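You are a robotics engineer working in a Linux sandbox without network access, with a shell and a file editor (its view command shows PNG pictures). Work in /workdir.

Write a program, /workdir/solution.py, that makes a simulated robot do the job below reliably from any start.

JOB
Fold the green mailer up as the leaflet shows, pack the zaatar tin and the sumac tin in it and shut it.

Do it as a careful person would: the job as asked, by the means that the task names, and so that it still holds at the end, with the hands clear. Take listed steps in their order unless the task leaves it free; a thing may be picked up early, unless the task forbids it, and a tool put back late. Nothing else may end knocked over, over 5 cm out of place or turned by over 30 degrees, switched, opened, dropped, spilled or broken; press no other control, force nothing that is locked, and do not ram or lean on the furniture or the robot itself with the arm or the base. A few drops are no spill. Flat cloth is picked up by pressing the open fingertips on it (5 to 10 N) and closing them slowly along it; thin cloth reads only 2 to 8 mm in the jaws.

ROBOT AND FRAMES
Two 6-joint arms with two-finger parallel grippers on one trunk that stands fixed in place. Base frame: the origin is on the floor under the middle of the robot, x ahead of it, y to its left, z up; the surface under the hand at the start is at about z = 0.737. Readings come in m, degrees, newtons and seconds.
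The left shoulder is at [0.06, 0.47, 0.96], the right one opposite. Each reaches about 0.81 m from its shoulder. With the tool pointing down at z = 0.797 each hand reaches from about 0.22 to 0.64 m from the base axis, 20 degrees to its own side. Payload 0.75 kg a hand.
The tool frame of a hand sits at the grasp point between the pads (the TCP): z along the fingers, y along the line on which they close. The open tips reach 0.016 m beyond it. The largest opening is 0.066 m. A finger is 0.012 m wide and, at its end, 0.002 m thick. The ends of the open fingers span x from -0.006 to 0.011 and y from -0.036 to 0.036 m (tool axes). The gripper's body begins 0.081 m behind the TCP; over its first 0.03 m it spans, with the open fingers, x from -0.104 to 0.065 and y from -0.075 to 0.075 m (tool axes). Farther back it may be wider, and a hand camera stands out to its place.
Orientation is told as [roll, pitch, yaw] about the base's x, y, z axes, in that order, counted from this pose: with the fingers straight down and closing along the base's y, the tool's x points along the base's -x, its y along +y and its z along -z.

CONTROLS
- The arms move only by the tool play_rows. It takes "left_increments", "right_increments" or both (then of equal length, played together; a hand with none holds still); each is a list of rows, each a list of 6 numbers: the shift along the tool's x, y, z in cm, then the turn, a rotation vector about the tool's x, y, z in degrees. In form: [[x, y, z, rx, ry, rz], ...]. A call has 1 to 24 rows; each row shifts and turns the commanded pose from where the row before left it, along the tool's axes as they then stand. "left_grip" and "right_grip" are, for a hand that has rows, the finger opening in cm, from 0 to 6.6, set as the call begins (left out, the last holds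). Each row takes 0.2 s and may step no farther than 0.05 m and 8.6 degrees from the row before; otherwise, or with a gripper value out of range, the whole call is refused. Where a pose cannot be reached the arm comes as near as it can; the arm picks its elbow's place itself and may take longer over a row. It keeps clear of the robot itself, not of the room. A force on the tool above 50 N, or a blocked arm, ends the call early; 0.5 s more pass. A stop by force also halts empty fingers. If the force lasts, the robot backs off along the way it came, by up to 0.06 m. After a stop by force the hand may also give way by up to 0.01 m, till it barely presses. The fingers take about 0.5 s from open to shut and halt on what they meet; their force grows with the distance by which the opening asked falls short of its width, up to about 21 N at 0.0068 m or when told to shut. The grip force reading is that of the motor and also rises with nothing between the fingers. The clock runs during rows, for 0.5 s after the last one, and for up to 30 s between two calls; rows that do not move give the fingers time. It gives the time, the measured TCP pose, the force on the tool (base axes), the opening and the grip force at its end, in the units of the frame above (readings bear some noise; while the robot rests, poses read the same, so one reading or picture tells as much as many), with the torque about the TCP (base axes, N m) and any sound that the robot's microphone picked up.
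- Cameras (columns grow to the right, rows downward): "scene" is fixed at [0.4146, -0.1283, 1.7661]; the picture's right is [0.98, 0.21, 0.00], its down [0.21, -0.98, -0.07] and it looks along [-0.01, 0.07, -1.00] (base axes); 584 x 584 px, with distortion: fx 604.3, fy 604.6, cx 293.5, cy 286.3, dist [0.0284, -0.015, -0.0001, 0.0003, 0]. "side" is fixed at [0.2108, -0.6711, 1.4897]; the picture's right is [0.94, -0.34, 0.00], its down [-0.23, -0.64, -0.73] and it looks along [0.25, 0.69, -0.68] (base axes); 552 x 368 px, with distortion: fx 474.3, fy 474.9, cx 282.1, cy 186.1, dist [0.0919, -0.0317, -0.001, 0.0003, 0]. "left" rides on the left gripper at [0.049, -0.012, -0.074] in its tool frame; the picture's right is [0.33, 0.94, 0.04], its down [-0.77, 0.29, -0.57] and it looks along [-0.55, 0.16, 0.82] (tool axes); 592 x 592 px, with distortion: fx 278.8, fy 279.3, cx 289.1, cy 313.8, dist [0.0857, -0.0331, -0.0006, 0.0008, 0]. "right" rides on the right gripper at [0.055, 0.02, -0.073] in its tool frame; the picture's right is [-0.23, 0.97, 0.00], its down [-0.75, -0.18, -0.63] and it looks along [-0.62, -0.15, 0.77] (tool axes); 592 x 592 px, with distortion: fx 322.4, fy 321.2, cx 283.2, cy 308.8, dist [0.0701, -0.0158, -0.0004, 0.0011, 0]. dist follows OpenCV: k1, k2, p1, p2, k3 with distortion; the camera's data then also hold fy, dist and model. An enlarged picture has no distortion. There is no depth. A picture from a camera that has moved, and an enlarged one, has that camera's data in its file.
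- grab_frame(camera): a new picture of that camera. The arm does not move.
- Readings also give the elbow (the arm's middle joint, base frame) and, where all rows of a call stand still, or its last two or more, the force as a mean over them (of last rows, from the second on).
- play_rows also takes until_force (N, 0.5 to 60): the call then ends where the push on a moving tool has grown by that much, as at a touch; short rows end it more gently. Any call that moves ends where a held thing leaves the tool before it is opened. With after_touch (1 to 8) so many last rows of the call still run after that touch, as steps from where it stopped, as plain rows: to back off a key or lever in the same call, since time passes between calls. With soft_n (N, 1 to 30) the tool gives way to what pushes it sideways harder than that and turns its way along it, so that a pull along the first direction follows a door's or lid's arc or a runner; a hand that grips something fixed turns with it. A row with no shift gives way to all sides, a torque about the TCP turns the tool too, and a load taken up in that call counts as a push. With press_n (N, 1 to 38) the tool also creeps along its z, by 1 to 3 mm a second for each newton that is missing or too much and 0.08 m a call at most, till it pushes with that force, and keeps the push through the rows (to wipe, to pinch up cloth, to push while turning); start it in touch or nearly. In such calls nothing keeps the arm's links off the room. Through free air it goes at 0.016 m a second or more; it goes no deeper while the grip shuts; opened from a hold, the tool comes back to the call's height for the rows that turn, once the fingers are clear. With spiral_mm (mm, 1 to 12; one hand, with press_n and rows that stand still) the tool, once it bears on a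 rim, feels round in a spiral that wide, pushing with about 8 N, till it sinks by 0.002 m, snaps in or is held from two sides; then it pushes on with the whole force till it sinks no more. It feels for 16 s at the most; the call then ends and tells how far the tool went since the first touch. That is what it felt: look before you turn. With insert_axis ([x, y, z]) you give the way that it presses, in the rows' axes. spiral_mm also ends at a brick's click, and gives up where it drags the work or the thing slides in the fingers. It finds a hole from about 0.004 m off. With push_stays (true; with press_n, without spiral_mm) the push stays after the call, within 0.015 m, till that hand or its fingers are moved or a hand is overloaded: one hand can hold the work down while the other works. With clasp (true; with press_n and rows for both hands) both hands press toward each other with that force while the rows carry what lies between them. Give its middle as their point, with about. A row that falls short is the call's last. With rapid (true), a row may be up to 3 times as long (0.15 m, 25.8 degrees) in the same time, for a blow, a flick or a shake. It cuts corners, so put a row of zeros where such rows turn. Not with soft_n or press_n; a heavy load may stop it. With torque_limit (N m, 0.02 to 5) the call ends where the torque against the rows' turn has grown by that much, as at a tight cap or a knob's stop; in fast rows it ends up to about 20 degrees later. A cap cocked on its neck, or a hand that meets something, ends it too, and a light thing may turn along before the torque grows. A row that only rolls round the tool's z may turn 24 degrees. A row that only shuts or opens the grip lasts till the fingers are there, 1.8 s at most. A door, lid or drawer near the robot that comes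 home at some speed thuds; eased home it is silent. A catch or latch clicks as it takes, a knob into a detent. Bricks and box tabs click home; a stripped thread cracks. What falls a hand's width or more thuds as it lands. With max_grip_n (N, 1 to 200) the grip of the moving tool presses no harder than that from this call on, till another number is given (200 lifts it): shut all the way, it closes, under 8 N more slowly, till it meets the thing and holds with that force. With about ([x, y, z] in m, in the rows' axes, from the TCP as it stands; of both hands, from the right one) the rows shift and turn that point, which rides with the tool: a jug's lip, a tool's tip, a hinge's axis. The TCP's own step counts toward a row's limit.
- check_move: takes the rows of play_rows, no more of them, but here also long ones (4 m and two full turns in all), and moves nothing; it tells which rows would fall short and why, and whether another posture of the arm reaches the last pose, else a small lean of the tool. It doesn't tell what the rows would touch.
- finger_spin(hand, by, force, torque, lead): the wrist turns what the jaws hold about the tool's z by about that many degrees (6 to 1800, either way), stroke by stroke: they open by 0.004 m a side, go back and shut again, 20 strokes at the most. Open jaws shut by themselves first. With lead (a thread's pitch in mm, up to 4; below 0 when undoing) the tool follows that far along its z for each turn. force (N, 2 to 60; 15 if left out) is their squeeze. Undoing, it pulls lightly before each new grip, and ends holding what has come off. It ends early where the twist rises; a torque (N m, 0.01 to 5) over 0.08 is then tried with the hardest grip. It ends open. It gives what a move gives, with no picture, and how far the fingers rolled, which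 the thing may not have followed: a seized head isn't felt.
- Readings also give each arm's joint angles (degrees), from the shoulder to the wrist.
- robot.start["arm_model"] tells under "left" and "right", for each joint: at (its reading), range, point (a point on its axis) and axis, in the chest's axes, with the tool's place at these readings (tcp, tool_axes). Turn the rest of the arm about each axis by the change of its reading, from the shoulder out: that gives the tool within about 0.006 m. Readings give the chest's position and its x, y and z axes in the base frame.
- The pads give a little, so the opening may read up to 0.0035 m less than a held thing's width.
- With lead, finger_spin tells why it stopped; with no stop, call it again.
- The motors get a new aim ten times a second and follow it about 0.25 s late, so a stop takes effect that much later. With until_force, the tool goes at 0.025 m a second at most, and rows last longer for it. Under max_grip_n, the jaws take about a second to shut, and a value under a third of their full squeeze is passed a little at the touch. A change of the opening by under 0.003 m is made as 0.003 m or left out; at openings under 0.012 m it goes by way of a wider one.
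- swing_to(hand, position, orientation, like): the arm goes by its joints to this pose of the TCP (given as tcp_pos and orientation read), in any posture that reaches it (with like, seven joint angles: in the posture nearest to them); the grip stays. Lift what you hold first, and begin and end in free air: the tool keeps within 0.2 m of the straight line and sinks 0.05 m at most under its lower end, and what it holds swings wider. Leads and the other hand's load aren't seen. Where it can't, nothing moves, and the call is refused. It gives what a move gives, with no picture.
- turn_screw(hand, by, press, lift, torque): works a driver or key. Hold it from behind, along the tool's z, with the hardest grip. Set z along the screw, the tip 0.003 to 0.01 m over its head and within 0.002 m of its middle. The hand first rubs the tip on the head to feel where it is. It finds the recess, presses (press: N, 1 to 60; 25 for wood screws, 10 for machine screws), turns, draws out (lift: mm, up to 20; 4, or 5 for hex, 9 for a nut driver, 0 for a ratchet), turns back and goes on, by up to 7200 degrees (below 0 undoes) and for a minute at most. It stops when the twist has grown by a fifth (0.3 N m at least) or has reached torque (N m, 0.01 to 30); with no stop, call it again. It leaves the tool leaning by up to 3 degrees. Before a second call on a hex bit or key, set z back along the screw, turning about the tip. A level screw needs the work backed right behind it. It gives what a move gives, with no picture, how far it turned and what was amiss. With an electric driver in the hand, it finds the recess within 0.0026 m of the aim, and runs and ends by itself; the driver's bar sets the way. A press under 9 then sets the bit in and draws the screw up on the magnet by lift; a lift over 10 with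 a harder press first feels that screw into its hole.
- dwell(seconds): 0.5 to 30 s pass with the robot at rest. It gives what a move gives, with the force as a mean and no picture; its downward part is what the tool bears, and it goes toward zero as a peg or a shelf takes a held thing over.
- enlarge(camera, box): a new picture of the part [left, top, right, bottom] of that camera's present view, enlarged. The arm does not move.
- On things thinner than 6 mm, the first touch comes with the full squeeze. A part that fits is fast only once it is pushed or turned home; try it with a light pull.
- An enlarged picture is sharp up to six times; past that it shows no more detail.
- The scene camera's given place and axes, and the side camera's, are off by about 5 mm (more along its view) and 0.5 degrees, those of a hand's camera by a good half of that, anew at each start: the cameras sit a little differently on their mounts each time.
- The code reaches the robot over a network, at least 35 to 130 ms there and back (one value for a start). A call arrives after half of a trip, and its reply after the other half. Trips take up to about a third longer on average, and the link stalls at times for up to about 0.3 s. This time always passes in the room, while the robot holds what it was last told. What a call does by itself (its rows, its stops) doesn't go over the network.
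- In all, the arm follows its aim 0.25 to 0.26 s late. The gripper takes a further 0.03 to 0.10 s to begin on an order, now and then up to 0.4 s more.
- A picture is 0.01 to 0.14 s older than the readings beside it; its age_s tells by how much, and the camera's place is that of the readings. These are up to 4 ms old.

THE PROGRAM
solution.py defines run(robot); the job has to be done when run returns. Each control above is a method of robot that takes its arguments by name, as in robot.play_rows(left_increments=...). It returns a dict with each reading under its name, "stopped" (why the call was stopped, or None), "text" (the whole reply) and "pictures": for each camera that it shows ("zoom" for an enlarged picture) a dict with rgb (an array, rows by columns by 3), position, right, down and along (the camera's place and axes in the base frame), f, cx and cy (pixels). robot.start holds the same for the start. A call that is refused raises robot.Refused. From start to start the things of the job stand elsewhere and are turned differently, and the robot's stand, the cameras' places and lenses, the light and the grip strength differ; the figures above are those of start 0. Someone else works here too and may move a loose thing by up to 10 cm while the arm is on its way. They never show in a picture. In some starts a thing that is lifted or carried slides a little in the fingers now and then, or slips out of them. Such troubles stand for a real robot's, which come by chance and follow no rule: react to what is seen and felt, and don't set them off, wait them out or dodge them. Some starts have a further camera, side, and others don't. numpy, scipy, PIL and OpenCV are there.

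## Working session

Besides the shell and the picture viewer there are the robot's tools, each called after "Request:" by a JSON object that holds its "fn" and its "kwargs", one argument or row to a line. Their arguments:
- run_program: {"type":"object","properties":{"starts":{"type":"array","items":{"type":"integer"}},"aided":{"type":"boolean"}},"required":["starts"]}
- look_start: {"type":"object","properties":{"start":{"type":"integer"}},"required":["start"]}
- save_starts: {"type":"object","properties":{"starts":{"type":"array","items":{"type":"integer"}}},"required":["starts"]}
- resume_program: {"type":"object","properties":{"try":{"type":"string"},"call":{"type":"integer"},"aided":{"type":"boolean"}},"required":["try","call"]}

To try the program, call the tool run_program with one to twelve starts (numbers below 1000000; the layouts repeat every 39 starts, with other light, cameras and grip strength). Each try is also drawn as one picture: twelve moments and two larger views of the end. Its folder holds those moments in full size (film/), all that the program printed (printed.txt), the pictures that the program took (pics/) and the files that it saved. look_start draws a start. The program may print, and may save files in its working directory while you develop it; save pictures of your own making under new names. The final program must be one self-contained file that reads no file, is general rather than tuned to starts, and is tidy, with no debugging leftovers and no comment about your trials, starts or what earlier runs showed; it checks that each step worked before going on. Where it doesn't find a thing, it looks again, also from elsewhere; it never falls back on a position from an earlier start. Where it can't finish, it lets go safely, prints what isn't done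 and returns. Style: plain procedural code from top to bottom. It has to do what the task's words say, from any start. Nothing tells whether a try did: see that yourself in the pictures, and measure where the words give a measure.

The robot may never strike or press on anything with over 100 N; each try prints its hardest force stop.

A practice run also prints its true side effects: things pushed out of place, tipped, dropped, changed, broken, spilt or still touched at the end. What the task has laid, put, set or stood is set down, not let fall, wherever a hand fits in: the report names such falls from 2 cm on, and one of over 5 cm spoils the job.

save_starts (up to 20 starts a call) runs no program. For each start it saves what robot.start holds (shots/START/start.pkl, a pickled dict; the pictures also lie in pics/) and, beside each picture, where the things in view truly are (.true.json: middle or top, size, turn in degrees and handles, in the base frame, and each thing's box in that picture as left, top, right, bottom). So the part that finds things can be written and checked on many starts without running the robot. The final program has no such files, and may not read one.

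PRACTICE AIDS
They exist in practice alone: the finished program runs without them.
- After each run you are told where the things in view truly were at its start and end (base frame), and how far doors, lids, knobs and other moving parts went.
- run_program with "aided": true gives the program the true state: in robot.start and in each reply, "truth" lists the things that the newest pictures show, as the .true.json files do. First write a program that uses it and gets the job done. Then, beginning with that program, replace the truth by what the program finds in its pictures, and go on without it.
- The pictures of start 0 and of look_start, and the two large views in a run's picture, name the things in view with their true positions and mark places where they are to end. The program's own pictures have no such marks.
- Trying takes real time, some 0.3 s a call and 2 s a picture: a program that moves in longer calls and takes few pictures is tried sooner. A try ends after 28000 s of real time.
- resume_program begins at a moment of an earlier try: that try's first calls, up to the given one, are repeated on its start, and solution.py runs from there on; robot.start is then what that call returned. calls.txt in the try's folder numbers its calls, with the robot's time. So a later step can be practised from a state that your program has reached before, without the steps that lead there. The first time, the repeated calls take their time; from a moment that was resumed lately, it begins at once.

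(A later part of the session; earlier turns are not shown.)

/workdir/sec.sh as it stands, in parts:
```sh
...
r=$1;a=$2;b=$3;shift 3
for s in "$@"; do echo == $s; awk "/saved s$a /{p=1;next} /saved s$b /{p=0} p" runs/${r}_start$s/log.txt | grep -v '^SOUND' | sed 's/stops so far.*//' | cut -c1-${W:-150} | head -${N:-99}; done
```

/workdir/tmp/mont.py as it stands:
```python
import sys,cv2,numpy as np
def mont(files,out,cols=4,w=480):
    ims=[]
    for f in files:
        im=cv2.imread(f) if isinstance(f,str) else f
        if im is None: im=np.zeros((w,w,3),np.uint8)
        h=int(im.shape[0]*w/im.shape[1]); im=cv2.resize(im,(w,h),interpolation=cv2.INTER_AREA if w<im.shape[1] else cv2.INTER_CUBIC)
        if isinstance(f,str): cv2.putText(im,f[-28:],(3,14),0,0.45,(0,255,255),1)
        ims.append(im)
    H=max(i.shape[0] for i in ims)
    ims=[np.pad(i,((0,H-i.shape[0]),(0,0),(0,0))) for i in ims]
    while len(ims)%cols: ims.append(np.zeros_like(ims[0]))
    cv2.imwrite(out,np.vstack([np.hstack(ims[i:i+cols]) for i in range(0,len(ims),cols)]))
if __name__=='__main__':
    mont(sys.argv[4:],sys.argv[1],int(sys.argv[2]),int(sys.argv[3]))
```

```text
truly, at the start (base frame, m): green mailer middle [0.361, -0.073, 0.735], turned -74.0 degrees; zaatar tin middle [0.333, 0.196, 0.759], turned -164.0 degrees; green mailer inside top [0.365, -0.072, 0.737], turned -74.0 degrees; sumac tin middle [0.404, 0.236, 0.759], turned -119.0 degrees; green mailer front wall middle [0.278, -0.097, 0.735], turned to 0.0 degrees (shut 90.0, open 0.0); narrow beech board middle [0.379, 0.214, 0.739], turned -80.0 degrees; green mailer back wall middle [0.444, -0.048, 0.735], turned to -0.0 degrees (shut 90.0, open 0.0); green mailer right outer wall middle [0.395, -0.189, 0.735],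 turned to -0.0 degrees (shut 90.0, open 0.0); green mailer right front ear middle [0.312, -0.208, 0.735], turned to -0.0 degrees (shut 90.0, open 0.0); green mailer left outer wall middle [0.327, 0.043, 0.735], turned to -0.0 degrees (shut 90.0, open 0.0); green mailer left front ear middle [0.247, 0.015, 0.735], turned to -0.0 degrees (shut 90.0, open 0.0); green mailer right wall top middle [0.404, -0.219, 0.735], turned to 0.0 degrees (shut 90.0, open 0.0); green mailer right back ear middle [0.476, -0.16, 0.735], turned to 0.0 degrees (shut 90.0, open 0.0); green mailer left wall top middle [0.319, 0.073, 0.735], turned to 0.0 degrees (shut 90.0, open 0.0); green mailer left back ear middle [0.41, 0.062, 0.735], turned to 0.0 degrees (shut 90.0, open 0.0); green mailer left inner wall middle [0.31, 0.102, 0.735], turned to 0.0 degrees (shut 90.0, open 0.0)
truly, at the end (base frame, m): green mailer middle [0.367, -0.003, 0.735], turned -92.0 degrees; zaatar tin middle [0.377, -0.041, 0.752], turned 133.0 degrees; green mailer inside top [0.371, -0.003, 0.737], turned -92.0 degrees; sumac tin middle [0.378, 0.032, 0.752], turned 167.0 degrees; narrow beech board middle [0.37, 0.239, 0.739], turned -80.0 degrees; green mailer right wall top middle [0.365, -0.093, 0.79], turned to 88.2 degrees (shut 90.0, open 0.0); green mailer left wall top middle [0.37, 0.087, 0.79], turned to 93.2 degrees (shut 90.0, open 0.0); lunch carrier frame middle [0.585, 0.435, 0.815], turned -32.0 degrees; green mailer right outer wall middle [0.365, -0.096, 0.763], turned to 89.5 degrees (shut 90.0, open 0.0); green mailer right front ear middle [0.331, -0.092, 0.762], turned to 89.5 degrees (shut 90.0, open 0.0); green mailer left outer wall middle [0.37, 0.091, 0.763], turned to 89.5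 degrees (shut 90.0, open 0.0); green mailer right inner wall middle [0.365, -0.089, 0.763], turned to 91.1 degrees (shut 90.0, open 0.0); green mailer left front ear middle [0.337, 0.088, 0.762], turned to 89.5 degrees (shut 90.0, open 0.0); green mailer right lid wing middle [0.365, -0.085, 0.768], turned to 88.8 degrees (shut 90.0, open 0.0); green mailer right back ear middle [0.397, -0.094, 0.761], turned to 89.5 degrees (shut 90.0, open 0.0); green mailer left inner wall middle [0.37, 0.083, 0.763], turned to 86.1 degrees (shut 90.0, open 0.0)
truly, parts that move: green mailer front wall turns from 90 (shut) to 0 (open) degrees: 0 at the start, 0 to 91.1 on the way, 89.3 at the end; green mailer back wall turns from 90 (shut) to 0 (open) degrees: -0 at the start, -0 to 92.3 on the way, 90.8 at the end; green mailer right outer wall turns from 90 (shut) to 0 (open) degrees: -0 at the start, -0 to 90.5 on the way, 89.5 at the end; green mailer right front ear turns from 90 (shut) to 0 (open) degrees: -0 at the start, -0 to 172 on the way, 89.5 at the end; green mailer left outer wall turns from 90 (shut) to 0 (open) degrees: -0 at the start, -0.2 to 90.5 on the way, 89.5 at the end; green mailer left front ear turns from 90 (shut) to 0 (open) degrees: -0 at the start, -0 to 172 on the way, 89.5 at the end; green mailer right wall top turns from 90 (shut) to 0 (open) degrees: 0 at the start, -0.2 to 91.5 on the way, 88.2 at the end; green mailer right back ear turns from 90 (shut) to 0 (open) degrees: 0 at the start, -1.4 to 168.7 on the way, 89.5 at the end
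FAIL t 125.5 the board does not slide aside make_room:989 clear_board:946
FAIL t 255.5 the board does not slide aside make_room:989 clear_board:946

start 26: the program ran to its end; ended at 1301 s after 1139 calls; force stops 0; side effects: tin board was pushed out of place; picture: runs/094_start26/film.png
truly, at the start (base frame, m): green mailer middle [0.364, -0.183, 0.745], turned -73.0 degrees; zaatar tin middle [0.329, 0.127, 0.768], turned 127.0 degrees; green mailer inside top [0.368, -0.182, 0.746], turned -73.0 degrees; sumac tin middle [0.41, 0.133, 0.768], turned 131.0 degrees; narrow beech board middle [0.369, 0.148, 0.749], turned -82.0 degrees; green mailer left inner wall middle [0.31, -0.009, 0.745], turned to 0.0 degrees (shut 90.0, open 0.0); green mailer left wall top middle [0.319, -0.038, 0.745], turned to 0.0 degrees (shut 90.0, open 0.0); green mailer left back ear middle [0.411, -0.047, 0.745], turned to 0.0 degrees (shut 90.0, open 0.0); green mailer right outer wall middle [0.4, -0.299, 0.745], turned to -0.0 degrees (shut 90.0, open 0.0); green mailer left outer wall middle [0.328, -0.068, 0.745], turned to -0.0 degrees (shut 90.0, open 0.0); green mailer right wall top middle [0.409, -0.328, 0.745], turned to 0.0 degrees (shut 90.0, open 0.0); green mailer right back ear middle [0.48, -0.269, 0.745], turned to 0.0 degrees (shut 90.0, open 0.0); green mailer right front ear middle [0.317, -0.319, 0.745], turned to -0.0 degrees (shut 90.0, open 0.0); green mailer back wall middle [0.447, -0.158, 0.745], turned to -0.0 degrees (shut 90.0, open 0.0); green mailer front wall middle [0.282, -0.209, 0.745], turned to 0.0 degrees (shut 90.0, open 0.0); green mailer right inner wall middle [0.418, -0.357, 0.745], turned to 0.0 degrees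 (shut 90.0, open 0.0)
truly, at the end (base frame, m): green mailer middle [0.401, -0.022, 0.745], turned -99.0 degrees; sumac tin middle [0.412, 0.019, 0.76], turned 42.0 degrees; green mailer right wall top middle [0.386, -0.111, 0.8], turned to 88.1 degrees (shut 90.0, open 0.0); green mailer right lid wing middle [0.384, -0.102, 0.794], turned to 88.4 degrees (shut 90.0, open 0.0); green mailer left wall top middle [0.416, 0.067, 0.8], turned to 93.8 degrees (shut 90.0, open 0.0); green mailer left lid wing middle [0.411, 0.061, 0.794], turned to 88.4 degrees (shut 90.0, open 0.0); green mailer left front ear middle [0.384, 0.073, 0.77], turned to 89.5 degrees (shut 90.0, open 0.0); green mailer right outer wall middle [0.386, -0.114, 0.773], turned to 89.5 degrees (shut 90.0, open 0.0); green mailer right inner wall middle [0.387, -0.107, 0.773], turned to 91.2 degrees (shut 90.0, open 0.0); green mailer left outer wall middle [0.417, 0.071, 0.773], turned to 89.5 degrees (shut 90.0, open 0.0); green mailer left inner wall middle [0.415, 0.064, 0.772], turned to 85.5 degrees (shut 90.0, open 0.0); green mailer lid middle [0.403, -0.022, 0.814], turned to 75.2 degrees (shut 90.0, open 0.0); green mailer back wall middle [0.459, -0.031, 0.772], turned to 91.0 degrees (shut 90.0, open 0.0); narrow beech board middle [0.381, 0.283, 0.749], turned -99.0 degrees; green mailer tuck flap middle [0.328, -0.009, 0.816], turned to 40.9 degrees (shut 90.0, open 0.0); green mailer front wall middle [0.344, -0.012, 0.772], turned to 91.3 degrees (shut 90.0, open 0.0)
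truly, parts that move: green mailer left inner wall turns from 90 (shut) to 0 (open) degrees: 0 at the start, 0 to 110.5 on the way, 85.5 at the end; green mailer left wall top turns from 90 (shut) to 0 (open) degrees: 0 at the start, -0.3 to 94.9 on the way, 93.8 at the end; green mailer left back ear turns from 90 (shut) to 0 (open) degrees: 0 at the start, -1.4 to 165.9 on the way, 89.5 at the end; green mailer right outer wall turns from 90 (shut) to 0 (open) degrees: -0 at the start, -0 to 92.2 on the way, 89.5 at the end; green mailer left outer wall turns from 90 (shut) to 0 (open) degrees: -0 at the start, -0.8 to 90.5 on the way, 89.5 at the end; green mailer right wall top turns from 90 (shut) to 0 (open) degrees: 0 at the start, -0.1 to 91.3 on the way, 88.1 at the end; green mailer right back ear turns from 90 (shut) to 0 (open) degrees: 0 at the start, -1.3 to 171.8 on the way, 89.5 at the end; green mailer right front ear turns from 90 (shut) to 0 (open) degrees: -0 at the start, -0 to 172 on the way, 89.5 at the end
FAIL t 1149.5 the lid sprang open close_lid:1663
FAIL t 1223.4 the lid sprang open close_lid:1663
FAIL t 1297.8 the lid sprang open close_lid:1663

start 29: the program ran to its end; ended at 1221 s after 1028 calls; force stops 0; side effects: none; picture: runs/094_start29/film.png
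truly, at the start (base frame, m): green mailer middle [0.263, -0.263, 0.735], turned -83.0 degrees; zaatar tin middle [0.393, 0.093, 0.758], turned 111.0 degrees; green mailer inside top [0.267, -0.262, 0.736], turned -83.0 degrees; sumac tin middle [0.301, 0.092, 0.758], turned -4.0 degrees; green mailer left inner wall middle [0.241, -0.082, 0.735], turned to 0.0 degrees (shut 90.0, open 0.0); green mailer left wall top middle [0.245, -0.112, 0.735], turned to 0.0 degrees (shut 90.0, open 0.0); green mailer right lid wing middle [0.447, -0.344, 0.735], turned to 0.0 degrees (shut 90.0, open 0.0); narrow beech board middle [0.337, 0.112, 0.738], turned -81.0 degrees; green mailer left back ear middle [0.334, -0.138, 0.735], turned to 0.0 degrees (shut 90.0, open 0.0); green mailer left outer wall middle [0.248, -0.143, 0.735], turned to -0.0 degrees (shut 90.0, open 0.0); green mailer right back ear middle [0.361, -0.368, 0.735], turned to 0.0 degrees (shut 90.0, open 0.0); green mailer lid middle [0.433, -0.242, 0.735], turned to -0.0 degrees (shut 90.0, open 0.0); green mailer left lid wing middle [0.422, -0.141, 0.735], turned to 0.0 degrees (shut 90.0, open 0.0); green mailer left front ear middle [0.164, -0.158, 0.735], turned to -0.0 degrees (shut 90.0, open 0.0); green mailer tuck flap middle [0.514, -0.233, 0.735], turned to -0.0 degrees (shut 90.0, open 0.0); green mailer back wall middle [0.349, -0.253, 0.735], turned to -0.0 degrees (shut 90.0, open 0.0)
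truly, at the end (base frame, m): green mailer middle [0.364, -0.089, 0.735], turned -93.0 degrees; zaatar tin middle [0.372, -0.128, 0.751], turned 48.0 degrees; green mailer inside top [0.368, -0.09, 0.736], turned -93.0 degrees; sumac tin middle [0.376, -0.05, 0.751], turned -67.0 degrees; green mailer right wall top middle [0.359, -0.18, 0.79], turned to 92.5 degrees (shut 90.0, open 0.0); green mailer right outer wall middle [0.359, -0.183, 0.763], turned to 89.5 degrees (shut 90.0, open 0.0); green mailer right front ear middle [0.326, -0.178, 0.761], turned to 89.5 degrees (shut 90.0, open 0.0); green mailer right lid wing middle [0.36, -0.172, 0.767], turned to 88.8 degrees (shut 90.0, open 0.0); green mailer right inner wall middle [0.359, -0.176, 0.763], turned to 86.8 degrees (shut 90.0, open 0.0); green mailer right back ear middle [0.392, -0.181, 0.761], turned to 89.5 degrees (shut 90.0, open 0.0); green mailer lid middle [0.365, -0.09, 0.788], turned to 91.5 degrees (shut 90.0, open 0.0); green mailer front wall middle [0.305, -0.086, 0.762], turned to 89.3 degrees (shut 90.0, open 0.0); green mailer tuck flap middle [0.308, -0.086, 0.761], turned to 88.0 degrees (shut 90.0, open 0.0); narrow beech board middle [0.328, 0.103, 0.738], turned -82.0 degrees; green mailer back wall middle [0.423, -0.093, 0.763], turned to 90.8 degrees (shut 90.0, open 0.0); green mailer left wall top middle [0.369, 0.001, 0.79], turned to 87.3 degrees (shut 90.0, open 0.0)
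truly, parts that move: green mailer left inner wall turns from 90 (shut) to 0 (open) degrees: 0 at the start, 0 to 109.2 on the way, 92 at the end; green mailer left wall top turns from 90 (shut) to 0 (open) degrees: 0 at the start, -0.3 to 90.9 on the way, 87.3 at the end; green mailer right lid wing turns from 90 (shut) to 0 (open) degrees: 0 at the start, 0 to 98.3 on the way, 88.8 at the end; green mailer left back ear turns from 90 (shut) to 0 (open) degrees: 0 at the start, -1.1 to 163.3 on the way, 89.5 at the end; green mailer left outer wall turns from 90 (shut) to 0 (open) degrees: -0 at the start, -0.5 to 90.5 on the way, 89.5 at the end; green mailer right back ear turns from 90 (shut) to 0 (open) degrees: 0 at the start, -1.3 to 165 on the way, 89.5 at the end; green mailer lid turns from 90 (shut) to 0 (open) degrees: -0 at the start, -2 to 91.5 on the way, 91.5 at the end; green mailer left lid wing turns from 90 (shut) to 0 (open) degrees: 0 at the start, -0.6 to 101.2 on the way, 88.8 at the end

start 32: the program ran to its end; ended at 1225 s after 1005 calls; force stops 0; side effects: parcel lid is still touched; picture: runs/094_start32/film.png
truly, at the start (base frame, m): green mailer middle [0.32, -0.071, 0.746], turned -88.0 degrees; zaatar tin middle [0.363, 0.271, 0.769], turned -41.0 degrees; green mailer inside top [0.324, -0.071, 0.747], turned -88.0 degrees; sumac tin middle [0.301, 0.223, 0.769], turned 101.0 degrees; narrow beech board middle [0.34, 0.245, 0.749], turned -74.0 degrees; green mailer left inner wall middle [0.314, 0.111, 0.746], turned to 0.0 degrees (shut 90.0, open 0.0); green mailer left wall top middle [0.315, 0.081, 0.746], turned to 0.0 degrees (shut 90.0, open 0.0); green mailer left back ear middle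 [0.402, 0.048, 0.746], turned to 0.0 degrees (shut 90.0, open 0.0); green mailer left outer wall middle [0.316, 0.05, 0.746], turned to -0.0 degrees (shut 90.0, open 0.0); green mailer front wall middle [0.234, -0.074, 0.746], turned to 0.0 degrees (shut 90.0, open 0.0); green mailer left lid wing middle [0.49, 0.037, 0.746], turned to 0.0 degrees (shut 90.0, open 0.0); green mailer left front ear middle [0.231, 0.042, 0.746], turned to -0.0 degrees (shut 90.0, open 0.0); green mailer back wall middle [0.407, -0.068, 0.746], turned to -0.0 degrees (shut 90.0, open 0.0); green mailer right front ear middle [0.239, -0.19, 0.746], turned to -0.0 degrees (shut 90.0, open 0.0); green mailer right outer wall middle [0.324, -0.192, 0.746], turned to -0.0 degrees (shut 90.0, open 0.0); green mailer right wall top middle [0.325, -0.223, 0.746], turned to 0.0 degrees (shut 90.0, open 0.0)
truly, at the end (base frame, m): green mailer middle [0.328, -0.012, 0.746], turned -77.0 degrees; zaatar tin middle [0.348, -0.048, 0.761], turned -85.0 degrees; green mailer inside top [0.332, -0.011, 0.747], turned -77.0 degrees; sumac tin middle [0.33, 0.026, 0.761], turned 54.0 degrees; green mailer lid middle [0.344, -0.008, 0.841], turned to 44.2 degrees (shut 90.0, open 0.0); green mailer right lid wing middle [0.349, -0.092, 0.828], turned to 87.0 degrees (shut 90.0, open 0.0); green mailer left lid wing middle [0.31, 0.069, 0.828], turned to 87.1 degrees (shut 90.0, open 0.0); green mailer tuck flap middle [0.281, -0.023, 0.88], turned to 46.6 degrees (shut 90.0, open 0.0); green mailer right wall top middle [0.349, -0.1, 0.801], turned to 90.6 degrees (shut 90.0, open 0.0); green mailer left wall top middle [0.307, 0.076, 0.801], turned to 85.9 degrees (shut 90.0, open 0.0); green mailer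 back wall middle [0.385, 0.002, 0.773], turned to 91.3 degrees (shut 90.0, open 0.0); green mailer right inner wall middle [0.348, -0.096, 0.774], turned to 88.6 degrees (shut 90.0, open 0.0); green mailer right outer wall middle [0.35, -0.103, 0.774], turned to 89.5 degrees (shut 90.0, open 0.0); green mailer left inner wall middle [0.308, 0.072, 0.774], turned to 93.3 degrees (shut 90.0, open 0.0); green mailer left outer wall middle [0.306, 0.079, 0.774], turned to 89.5 degrees (shut 90.0, open 0.0); green mailer left front ear middle [0.275, 0.068, 0.772], turned to 89.5 degrees (shut 90.0, open 0.0)
truly, parts that move: green mailer left inner wall turns from 90 (shut) to 0 (open) degrees: 0 at the start, 0 to 108.9 on the way, 93.3 at the end; green mailer left wall top turns from 90 (shut) to 0 (open) degrees: 0 at the start, -0.3 to 92 on the way, 85.9 at the end; green mailer left back ear turns from 90 (shut) to 0 (open) degrees: 0 at the start, -1.2 to 160.6 on the way, 89.5 at the end; green mailer left outer wall turns from 90 (shut) to 0 (open) degrees: -0 at the start, -0.3 to 90.5 on the way, 89.5 at the end; green mailer front wall turns from 90 (shut) to 0 (open) degrees: 0 at the start, 0 to 90.1 on the way, 89.8 at the end; green mailer left lid wing turns from 90 (shut) to 0 (open) degrees: 0 at the start, 0 to 102 on the way, 87.1 at the end; green mailer left front ear turns from 90 (shut) to 0 (open) degrees: -0 at the start, -0 to 172 on the way, 89.5 at the end; green mailer back wall turns from 90 (shut) to 0 (open) degrees: -0 at the start, -0 to 92.3 on the way, 91.3 at the end
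FAIL t 1093.9 the lid does not stay half shut fold_lid:1654
FAIL t 1152.4 a wing has stayed outside fold_lid:1650 bend_tuck:1447
FAIL t 1224.3 the fingers missed the card fold_lid:1650 bend_tuck:1457 pinch:1137

start 34: the program ran to its end; ended at 1199 s after 1032 calls; force stops 0; side effects: none; picture: runs/094_start34/film.png
truly, at the start (base frame, m): green mailer middle [0.325, -0.253, 0.743], turned -112.0 degrees; zaatar tin middle [0.282, 0.044, 0.765], turned -142.0 degrees; green mailer inside top [0.328, -0.254, 0.745], turned -112.0 degrees; sumac tin middle [0.399, 0.042, 0.765], turned -54.0 degrees; narrow beech board middle [0.338, 0.067, 0.747], turned -90.0 degrees; green mailer left inner wall middle [0.392, -0.084, 0.743], turned to 0.0 degrees (shut 90.0, open 0.0); green mailer left wall top middle [0.381, -0.112, 0.743], turned to 0.0 degrees (shut 90.0, open 0.0); green mailer left front ear middle [0.288, -0.114, 0.743], turned to -0.0 degrees (shut 90.0, open 0.0); green mailer left outer wall middle [0.369, -0.14, 0.743], turned to -0.0 degrees (shut 90.0, open 0.0); green mailer right back ear middle [0.361, -0.392, 0.743], turned to 0.0 degrees (shut 90.0, open 0.0); green mailer right outer wall middle [0.28, -0.365, 0.743], turned to -0.0 degrees (shut 90.0, open 0.0); green mailer right wall top middle [0.269, -0.394, 0.743], turned to 0.0 degrees (shut 90.0, open 0.0); green mailer right inner wall middle [0.257, -0.422, 0.743], turned to 0.0 degrees (shut 90.0, open 0.0); green mailer right lid wing middle [0.448, -0.412, 0.743], turned to 0.0 degrees (shut 90.0, open 0.0); green mailer back wall middle [0.405, -0.285, 0.743], turned to -0.0 degrees (shut 90.0, open 0.0); green mailer left back ear middle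 [0.447, -0.177, 0.743], turned to 0.0 degrees (shut 90.0, open 0.0)
truly, at the end (base frame, m): green mailer middle [0.366, -0.128, 0.743], turned -95.0 degrees; zaatar tin middle [0.371, -0.166, 0.758], turned 154.0 degrees; green mailer inside top [0.37, -0.129, 0.745], turned -95.0 degrees; sumac tin middle [0.376, -0.087, 0.758], turned -121.0 degrees; green mailer right wall top middle [0.359, -0.218, 0.798], turned to 92.9 degrees (shut 90.0, open 0.0); green mailer right outer wall middle [0.359, -0.222, 0.771], turned to 89.5 degrees (shut 90.0, open 0.0); green mailer right lid wing middle [0.359, -0.21, 0.776], turned to 88.8 degrees (shut 90.0, open 0.0); green mailer right front ear middle [0.326, -0.216, 0.77], turned to 89.5 degrees (shut 90.0, open 0.0); green mailer right inner wall middle [0.36, -0.214, 0.771], turned to 86.3 degrees (shut 90.0, open 0.0); green mailer right back ear middle [0.391, -0.221, 0.769], turned to 89.5 degrees (shut 90.0, open 0.0); green mailer lid middle [0.367, -0.128, 0.796], turned to 91.0 degrees (shut 90.0, open 0.0); green mailer front wall middle [0.307, -0.124, 0.77], turned to 89.2 degrees (shut 90.0, open 0.0); green mailer tuck flap middle [0.31, -0.124, 0.77], turned to 88.6 degrees (shut 90.0, open 0.0); green mailer back wall middle [0.425, -0.133, 0.771], turned to 91.3 degrees (shut 90.0, open 0.0); green mailer left wall top middle [0.374, -0.038, 0.798], turned to 92.0 degrees (shut 90.0, open 0.0); green mailer left lid wing middle [0.373, -0.046, 0.776], turned to 88.8 degrees (shut 90.0, open 0.0)
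truly, parts that move: green mailer left inner wall turns from 90 (shut) to 0 (open) degrees: 0 at the start, 0 to 110.1 on the way, 87.3 at the end; green mailer left wall top turns from 90 (shut) to 0 (open) degrees: 0 at the start, -0.4 to 92.5 on the way, 92 at the end; green mailer left front ear turns from 90 (shut) to 0 (open) degrees: -0 at the start, -0 to 172 on the way, 89.5 at the end; green mailer left outer wall turns from 90 (shut) to 0 (open) degrees: -0 at the start, -2.2 to 90.5 on the way, 89.5 at the end; green mailer right back ear turns from 90 (shut) to 0 (open) degrees: 0 at the start, -1.4 to 166.3 on the way, 89.5 at the end; green mailer right outer wall turns from 90 (shut) to 0 (open) degrees: -0 at the start, -0 to 94.1 on the way, 89.5 at the end; green mailer right wall top turns from 90 (shut) to 0 (open) degrees: 0 at the start, -0.1 to 94 on the way, 92.9 at the end; green mailer right inner wall turns from 90 (shut) to 0 (open) degrees: 0 at the start, 0 to 110.5 on the way, 86.3 at the end

start 35: the program ran to its end; ended at 1194 s after 1045 calls; force stops 0; side effects: none; picture: runs/094_start35/film.png
truly, at the start (base frame, m): green mailer middle [0.304, -0.214, 0.751], turned -65.0 degrees; zaatar tin middle [0.402, 0.098, 0.775], turned 110.0 degrees; green mailer inside top [0.308, -0.212, 0.753], turned -65.0 degrees; sumac tin middle [0.302, 0.074, 0.775], turned 122.0 degrees; narrow beech board middle [0.357, 0.082, 0.755], turned -90.0 degrees; green mailer left lid wing middle [0.418, -0.048, 0.751], turned to 0.0 degrees (shut 90.0, open 0.0); green mailer left back ear middle [0.333, -0.073, 0.751], turned to 0.0 degrees (shut 90.0, open 0.0); green mailer left inner wall middle [0.227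, -0.049, 0.751], turned to 0.0 degrees (shut 90.0, open 0.0); green mailer left wall top middle [0.24, -0.076, 0.751], turned to 0.0 degrees (shut 90.0, open 0.0); green mailer left outer wall middle [0.253, -0.104, 0.751], turned to -0.0 degrees (shut 90.0, open 0.0); green mailer right outer wall middle [0.356, -0.323, 0.751], turned to -0.0 degrees (shut 90.0, open 0.0); green mailer right wall top middle [0.369, -0.351, 0.751], turned to 0.0 degrees (shut 90.0, open 0.0); green mailer right front ear middle [0.276, -0.355, 0.751], turned to -0.0 degrees (shut 90.0, open 0.0); green mailer right inner wall middle [0.382, -0.379, 0.751], turned to 0.0 degrees (shut 90.0, open 0.0); green mailer front wall middle [0.226, -0.25, 0.751], turned to 0.0 degrees (shut 90.0, open 0.0); green mailer right back ear middle [0.431, -0.283, 0.751], turned to 0.0 degrees (shut 90.0, open 0.0)
truly, at the end (base frame, m): green mailer middle [0.374, -0.116, 0.751], turned -91.0 degrees; zaatar tin middle [0.386, -0.159, 0.768], turned 49.0 degrees; green mailer inside top [0.378, -0.116, 0.753], turned -91.0 degrees; sumac tin middle [0.387, -0.074, 0.768], turned 61.0 degrees; green mailer right wall top middle [0.373, -0.206, 0.806], turned to 91.1 degrees (shut 90.0, open 0.0); green mailer right front ear middle [0.34, -0.206, 0.778], turned to 89.5 degrees (shut 90.0, open 0.0); green mailer right outer wall middle [0.373, -0.21, 0.779], turned to 89.5 degrees (shut 90.0, open 0.0); green mailer right lid wing middle [0.373, -0.199, 0.784], turned to 88.8 degrees (shut 90.0, open 0.0); green mailer right inner wall middle [0.373, -0.203, 0.779], turned to 88.2 degrees (shut 90.0, open 0.0); green mailer right back ear middle [0.405, -0.207, 0.777], turned to 89.5 degrees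 (shut 90.0, open 0.0); green mailer lid middle [0.375, -0.116, 0.804], turned to 91.0 degrees (shut 90.0, open 0.0); green mailer front wall middle [0.315, -0.115, 0.778], turned to 89.2 degrees (shut 90.0, open 0.0); green mailer tuck flap middle [0.318, -0.115, 0.778], turned to 88.6 degrees (shut 90.0, open 0.0); green mailer back wall middle [0.433, -0.117, 0.779], turned to 91.3 degrees (shut 90.0, open 0.0); narrow beech board middle [0.35, 0.078, 0.755], turned -92.0 degrees; green mailer left wall top middle [0.375, -0.026, 0.806], turned to 91.5 degrees (shut 90.0, open 0.0)
truly, parts that move: green mailer left lid wing turns from 90 (shut) to 0 (open) degrees: 0 at the start, -0.4 to 102 on the way, 88.8 at the end; green mailer left back ear turns from 90 (shut) to 0 (open) degrees: 0 at the start, -1.1 to 163.8 on the way, 89.5 at the end; green mailer left inner wall turns from 90 (shut) to 0 (open) degrees: 0 at the start, 0 to 109.2 on the way, 87.8 at the end; green mailer left wall top turns from 90 (shut) to 0 (open) degrees: 0 at the start, -0.3 to 91.8 on the way, 91.5 at the end; green mailer left outer wall turns from 90 (shut) to 0 (open) degrees: -0 at the start, -0.6 to 90.5 on the way, 89.5 at the end; green mailer right outer wall turns from 90 (shut) to 0 (open) degrees: -0 at the start, -0 to 91.9 on the way, 89.5 at the end; green mailer right wall top turns from 90 (shut) to 0 (open) degrees: 0 at the start, -0.1 to 93.6 on the way, 91.1 at the end; green mailer right front ear turns from 90 (shut) to 0 (open) degrees: -0 at the start, -0 to 172 on the way, 89.5 at the end

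start 37: the program ran to its end; ended at 1205 s after 1026 calls; force stops 0; side effects: none; picture: runs/094_start37/film.png
truly, at the start (base frame, m): green mailer middle [0.391, -0.22, 0.742], turned -119.0 degrees; zaatar tin middle [0.309, 0.093, 0.766], turned -43.0 degrees; green mailer inside top [0.394, -0.222, 0.744], turned -119.0 degrees; sumac tin middle [0.395, 0.105, 0.766], turned -81.0 degrees; green mailer back wall middle [0.467, -0.261, 0.742], turned to -0.0 degrees (shut 90.0, open 0.0); green mailer front wall middle [0.315, -0.179, 0.742], turned to 0.0 degrees (shut 90.0, open 0.0); green mailer right outer wall middle [0.333, -0.326, 0.742], turned to -0.0 degrees (shut 90.0, open 0.0); green mailer right back ear middle [0.41, -0.362, 0.742], turned to 0.0 degrees (shut 90.0, open 0.0); green mailer right wall top middle [0.318, -0.353, 0.742], turned to 0.0 degrees (shut 90.0, open 0.0); green mailer right front ear middle [0.261, -0.281, 0.742], turned to -0.0 degrees (shut 90.0, open 0.0); narrow beech board middle [0.355, 0.098, 0.746], turned -94.0 degrees; green mailer left outer wall middle [0.449, -0.113, 0.742], turned to -0.0 degrees (shut 90.0, open 0.0); green mailer right inner wall middle [0.304, -0.38, 0.742], turned to 0.0 degrees (shut 90.0, open 0.0); green mailer left front ear middle [0.371, -0.077, 0.742], turned to -0.0 degrees (shut 90.0, open 0.0); green mailer left back ear middle [0.521, -0.159, 0.742], turned to 0.0 degrees (shut 90.0, open 0.0); green mailer lid middle [0.541, -0.302, 0.742], turned to -0.0 degrees (shut 90.0, open 0.0)
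truly, at the end (base frame, m): green mailer middle [0.369, -0.097, 0.742], turned -93.0 degrees; zaatar tin middle [0.379, -0.135, 0.759], turned -107.0 degrees; green mailer inside top [0.373, -0.097, 0.744], turned -93.0 degrees; sumac tin middle [0.379, -0.061, 0.759], turned -145.0 degrees; green mailer right wall top middle [0.364, -0.187, 0.797], turned to 89.1 degrees (shut 90.0, open 0.0); green mailer right outer wall middle [0.364, -0.19, 0.77], turned to 89.5 degrees (shut 90.0, open 0.0); green mailer right front ear middle [0.331, -0.185, 0.769], turned to 89.5 degrees (shut 90.0, open 0.0); green mailer right lid wing middle [0.364, -0.179, 0.775], turned to 88.8 degrees (shut 90.0, open 0.0); green mailer right inner wall middle [0.364, -0.183, 0.77], turned to 90.2 degrees (shut 90.0, open 0.0); green mailer right back ear middle [0.396, -0.189, 0.768], turned to 89.5 degrees (shut 90.0, open 0.0); green mailer lid middle [0.369, -0.097, 0.795], turned to 91.0 degrees (shut 90.0, open 0.0); green mailer front wall middle [0.31, -0.094, 0.77], turned to 89.2 degrees (shut 90.0, open 0.0); green mailer tuck flap middle [0.313, -0.094, 0.769], turned to 88.6 degrees (shut 90.0, open 0.0); green mailer back wall middle [0.427, -0.1, 0.77], turned to 91.3 degrees (shut 90.0, open 0.0); narrow beech board middle [0.345, 0.087, 0.746], turned -97.0 degrees; green mailer left wall top middle [0.374, -0.007, 0.797], turned to 90.1 degrees (shut 90.0, open 0.0)
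truly, parts that move: green mailer back wall turns from 90 (shut) to 0 (open) degrees: -0 at the start, -0 to 92.3 on the way, 91.3 at the end; green mailer front wall turns from 90 (shut) to 0 (open) degrees: 0 at the start, 0 to 89.8 on the way, 89.2 at the end; green mailer right outer wall turns from 90 (shut) to 0 (open) degrees: -0 at the start, -0 to 91.4 on the way, 89.5 at the end; green mailer right back ear turns from 90 (shut) to 0 (open) degrees: 0 at the start, -0.9 to 161.9 on the way, 89.5 at the end; green mailer right wall top turns from 90 (shut) to 0 (open) degrees: 0 at the start, -0.1 to 92.1 on the way, 89.1 at the end; green mailer right front ear turns from 90 (shut) to 0 (open) degrees: -0 at the start, -0 to 172 on the way, 89.5 at the end; green mailer left outer wall turns from 90 (shut) to 0 (open) degrees: -0 at the start, -0.3 to 90.5 on the way, 89.5 at the end; green mailer right inner wall turns from 90 (shut) to 0 (open) degrees: 0 at the start, 0 to 110.5 on the way, 90.2 at the end
```

```bash
cd /workdir && cp -r src src_094; f(){ sed -E 's/^sl //; s/stops so far.*//; s/box\[.*//' | tr -d '()' | awk '/^\[/{printf "%s",$0;next}{print}' | tr -s ' ' | cut -c1-${W:-170}; }; echo == 1; awk '/saved s17/{p=1} p' runs/094_start1/log.txt | f | head -24; echo == 20; awk '/saved s1 /{exit} 1' runs/094_start20/log.txt | f | head -20; echo == 18;  awk '/saved s1 /{exit} 1' runs/094_start18/log.txt | W=230 f | head -20
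```

```text
== 1
saved s17 t 1071.3
board [330.2 280. ] 7 [192. 115.] 0.99
home [ 31.2 -84.1 -0. ] -31
[8, -20][14, -20][13, -20][16, -20][13, -20][15, -20]slid Le[-9,-20,0]F[6,-6,1] 
board [356.7 188.4] 6 [191. 114.] 1.0
home [ 4.7 7.5 -0. ] -29
[17, -20][10, -20][10, -20][10, -20][12, -20][11, -20]slid Le[-5,5,0]F[-10,3,26] 
board [354.7 228.3] 3 [192. 114.] 1.0
home [ 6.7 -32.4 -0. ] -26
[1, -20][15, -20][14, -20][16, -20][14, -20][14, -20]slid Le[-13,-24,0]F[4,-6,2] 
board [364.6 198.9] 7 [191. 115.] 1.0
home [-3.1 -2.9 -0. ] -31
[7, -20][11, -20][11, -20][11, -20][11, -20][10, -20]slid Le[-4,6,0]F[-12,5,28] 
FAIL t 1152.8 the board does not slide back put_board_back:1699
board [348.4 174.5] 3 [239. 107.] 0.71
home [13.1 21.4 -0. ] -26
[17, -20][9, -20][11, -20][19, -20][21, -20][7, -20]slid Le[0,8,0]F[-11,6,26] 
board [317.5 184.4] 0 [230. 125.] 0.6
home [44. 11.5 -0. ] -23
[10, -20][14, -20][15, -20][14, -20][12, -20][14, -20]slid Le[17,15,0]F[5,-3,3] 
board [346.4 170.2] 4 [234. 105.] 0.71
home [15. 25.8 -0. ] -28
sinks [np.float641.3]
[4, -20][4, -20][5, -20][6, -20][7, -20][8, -20]slid Le[-24,-18,0]F[-22,-8,24] 
== 20
blank [361.4 -74. ] 16 0.92
board [369.8 206.3] 12 [196. 114.] 0.94
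[10, -20][8, -20][9, -20][10, -20][10, -20][12, -20]slid Le[-3,-1,0]F[1,-8,10] 
board [374. 246.9] 3 [196. 114.] 0.98
[10, -20][11, -20][9, -20][11, -20][11, -20][10, -20]slid Le[-5,3,0]F[-10,1,28] 
board [374.2 251. ] 3 [195. 114.] 1.0
[9, -20][9, -20][10, -20][11, -20][11, -20][11, -20]slid Le[-5,-2,0]F[-8,-1,25] 
board [367.9 252.7] 3 [210. 115.] 0.93
[7, -20][8, -20][8, -20][8, -20][12, -20][11, -20]slid Le[-6,0,0]F[-12,1,28] 
FAIL t 125.5 the board does not slide aside make_room:989 clear_board:946
blank [361.5 -74.4] 16 0.92
board [355.8 254.1] 3 [233. 116.] 0.89
[8, -20][11, -20][10, -20][10, -20][12, -20][12, -20]slid Le[-6,2,0]F[-13,2,30] 
board [356.3 257.2] 3 [233. 119.] 0.87
[8, -20][10, -20][10, -20][10, -20][9, -20][9, -20]slid Le[-7,2,-1]F[-12,0,26] 
board [355.8 259.2] 3 [234. 119.] 0.84
[7, -20][7, -20][9, -20][9, -20][8, -20][8, -20]slid Le[-6,7,-1]F[-11,4,29] 
board [361. 259.7] 2 [223. 119.] 0.84
[8, -20][8, -20][9, -20][9, -20][10, -20][9, -20]slid Le[-6,6,-1]F[-10,2,28] 
FAIL t 255.5 the board does not slide aside make_room:989 clear_board:946
== 18
blank [ 297.5 -169.5] 17 0.83
board [365.7 123. ] 15 [203. 111.] 0.79
table [745.5 743.1 742.1 741.9] True
[10, -20][10, -20][9, -20][8, -20][9, -20][10, -20]slid Le[-4,2,-1]F[-8,-1,22] 
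board [361.1 293.8] 18 [203. 113.] 0.76
blank [ 297.6 -169.7] 17 0.83
[3, -12, 3, -12][4, -12, 18, -12][4, -12, 16, -12][1, -12, 17, -12][2, -12, 13, -12][2, -12, 14, -12]slid Le[-9,-1,-3]F[1,-11,2] Re[5,-11,1]F[0,-12,14] 
blank [287.6 -66.9] 12 0.83
[2, -12, 0, -12][16, -12, 17, -12][20, -12, 21, -12][23, -11, 24, -10][12, -11, 18, -10][11, -11, 14, -10]slid Le[2,1,0]F[-10,2,11] Re[2,-5,0]F[-1,-14,14] 
blank [302.9 -48.1] 6 0.85
[3, -12, 2, -12][5, -12, 17, -12][4, -12, 16, -12][16, -12, 18, -12][4, -12, 18, -12][18, -12, 18, -12]slid Le[-10,-4,0]F[-11,4,18] Re[6,-9,0]F[-1,-15,18] 
blank [304.1 -45. ] 5 0.84
[3, -12, 4, -12][17, -12, 16, -12][17, -12, 17, -12][17, -12, 20, -12][18, -12, 18, -12][17, -12, 19, -12]slid Le[-16,-7,0]F[-13,2,17] Re[6,-8,0]F[1,-16,19] 
blank [303.6 -44.2] 4 0.84
[3, -12, 17, -12][17, -12, 6, -12][17, -12, 16, -12][18, -12, 18, -12][16, -12, 18, -12][18, -12, 17, -12]slid Le[-13,-5,0]F[-14,4,18] Re[6,-9,0]F[1,-15,17] 
FAIL t 170.4 the blank does not slide to its place make_room:996
blank [303.9 -43.9] 4 0.84
board [361.7 294.2] 18 [203. 112.] 0.77
blank [303.9 -44. ] 4 0.84
[14, -12, 5, -12][1, -12, 20, -12][17, -12, 20, -12][16, -12, 22, -11][18, -12, 21, -10][18, -12, 19, -10]slid Le[-12,-5,0]F[-15,3,18] Re[6,-8,0]F[0,-14,19] 
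```

```bash
cd /workdir && a=$(ls runs/094_start20/pics/*_left.png | sed -n '10p;16p'); b=$(ls runs/094_start20/pics/*_scene.png | sed -n 5p); c=$(ls -v runs/094_start1/pics/*_left.png | tail -6 | head -1); d=$(ls runs/094_start1/pics/*_left.png | sed -n 4p); python tmp/mont.py tmp/m.png 3 420 $a $b $d $c runs/094_start1/pics/005_scene.png;  awk '/saved s1 /{exit} 1' runs/094_start1/log.txt | grep -v '^sl ' | cut -c1-80;  awk '/saved s1 /{exit} 1' runs/094_start20/log.txt | grep -v '^sl ' | cut -c1-80 | tail -8
```

```text
blank [ 265.5 -124.2] -1 0.85
board [342.4 189. ] -26 [197. 118.] 0.98
table [746.5 745.  744.9 744.8] True
slid Le[-2,4,0]F[-10,3,24] box[263,-118,745,-2,0]
board [308.5 269.6] 7 [193. 117.] 0.99
blank [ 264.7 -124.1] -1 0.85
slid Le[1,3,0]F[3,-7,3] Re[1,4,0]F[-5,-5,7] box[39,96,-1,1,0]
blank [305.6 -33.1] 0 0.94
slid Le[-4,2,-1]F[-9,2,26] 
board [361.  262.4] 2 [222. 121.] 0.84
sinks [np.float64(1.6)]
slid Le[-4,1,0]F[-10,-1,24] 
board [360.8 262.9] 2 [222. 119.] 0.82
blank [361.5 -74.5] 16 0.92
slid Le[-1,3,0]F[3,-8,5] Re[1,-3,0]F[8,2,5] box[-39,48,-8,-13,0]
blank [310.5 -42.8] 3 0.86
```

View /workdir/tmp/m.png

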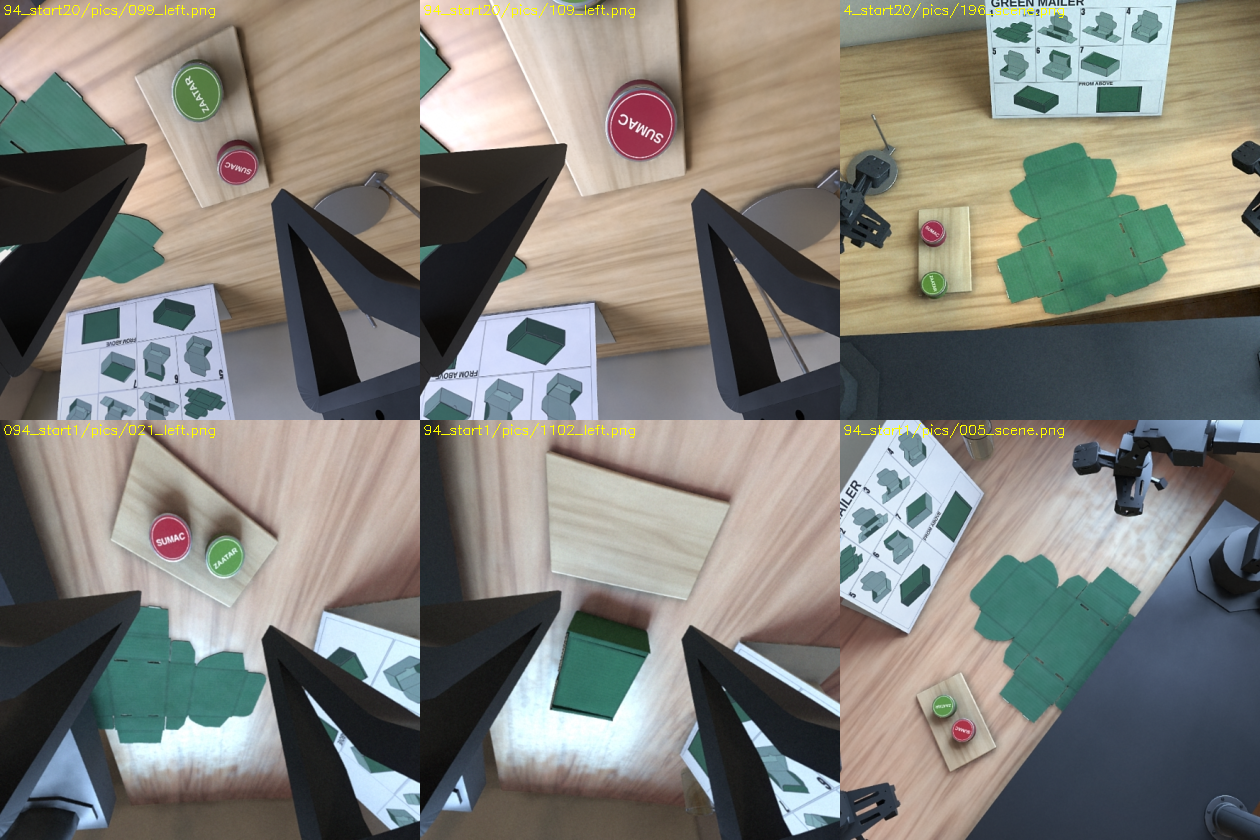

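```bash
cd /workdir && for d in runs/085_start* runs/090_start* runs/094_start*; do echo -n "${d#runs/}:" | sed 's/_start/ /'; grep -E '^(board|home|saved s1 )' $d/log.txt | sed -E 's/^board \[ *([-0-9]+)\.[0-9]* +([-0-9]+)\.[0-9 ]*\] ([-0-9]+).*/\1,\2,\3/; s/^saved.*/|/; s/^home.*//' | tr '\n' ' ' | tr -s ' ' | cut -c1-150; echo; done
```

```text
085 11:401,176,0 406,261,-3 | 

085 15:356,197,24 357,302,24 | 353,299,20 343,179,22 

085 19:380,42,-2 392,281,-3 | 

085 2:317,174,-6 325,273,-6 | 330,280,-7 319,167,-6 

085 22:431,5,10 433,283,10 | 

085 28:394,-20,-6 386,229,38 385,308,29 | 362,320,29 371,-8,15 394,10,14 379,0,14 392,6,12 381,1,12 386,4,12 384,4,12 

085 31:374,22,-15 372,301,-15 | 374,291,-14 357,-1,-12 

085 36:334,138,7 334,282,7 | 

085 4:487,101,-10 437,284,-12 | 425,296,-15 473,105,-14 

085 9:370,59,-22 375,290,-26 | 365,316,-22 365,75,-20 

090 1:342,189,-26 333,294,-15 | 

090 10:368,149,-27 

090 12:332,127,0 

090 14:377,88,-3 380,274,-12 379,293,-14 | 

090 16:350,205,-30 353,319,-32 | 356,321,-30 348,192,-32 

090 18:365,122,15 359,301,16 360,302,16 | 

090 20:369,206,12 373,264,3 | 

090 21:370,205,4 371,272,3 | 

090 23:355,64,29 369,289,2 | 

090 25:282,132,9 327,275,7 | 

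090 3:436,165,-32 424,316,-22 | 

090 6:361,161,6 363,274,6 | 386,270,2 369,138,2 

094 1:342,189,-26 308,269,7 | 330,280,7 356,188,6 354,228,3 364,198,7 348,174,3 317,184,0 346,170,4 346,170,4 285,165,4 

094 10:368,149,-27 363,309,-29 | 372,294,-32 366,132,-30 

094 12:332,127,0 330,272,0 | 325,261,-3 314,109,-4 

094 18:365,123,15 361,293,18 361,294,18 | 338,289,21 350,135,22 

094 20:369,206,12 374,246,3 374,251,3 367,252,3 355,254,3 356,257,3 355,259,3 361,259,2 361,260,2 361,262,2 360,262,2 | 381,266,2 374,200,7 

094 26:361,151,9 371,230,-20 373,284,-9 | 

094 29:337,116,9 336,284,9 | 338,278,6 328,101,7 

094 3:436,165,-32 422,315,-21 | 

094 32:343,246,10 342,294,12 | 

094 34:333,76,0 331,272,-2 | 343,265,-3 335,62,-3 

094 35:342,70,4 347,274,3 | 360,292,0 324,72,-2 397,103,0 353,80,-2 

094 37:356,99,-4 356,273,-6 | 357,270,-4 346,84,-6 
```

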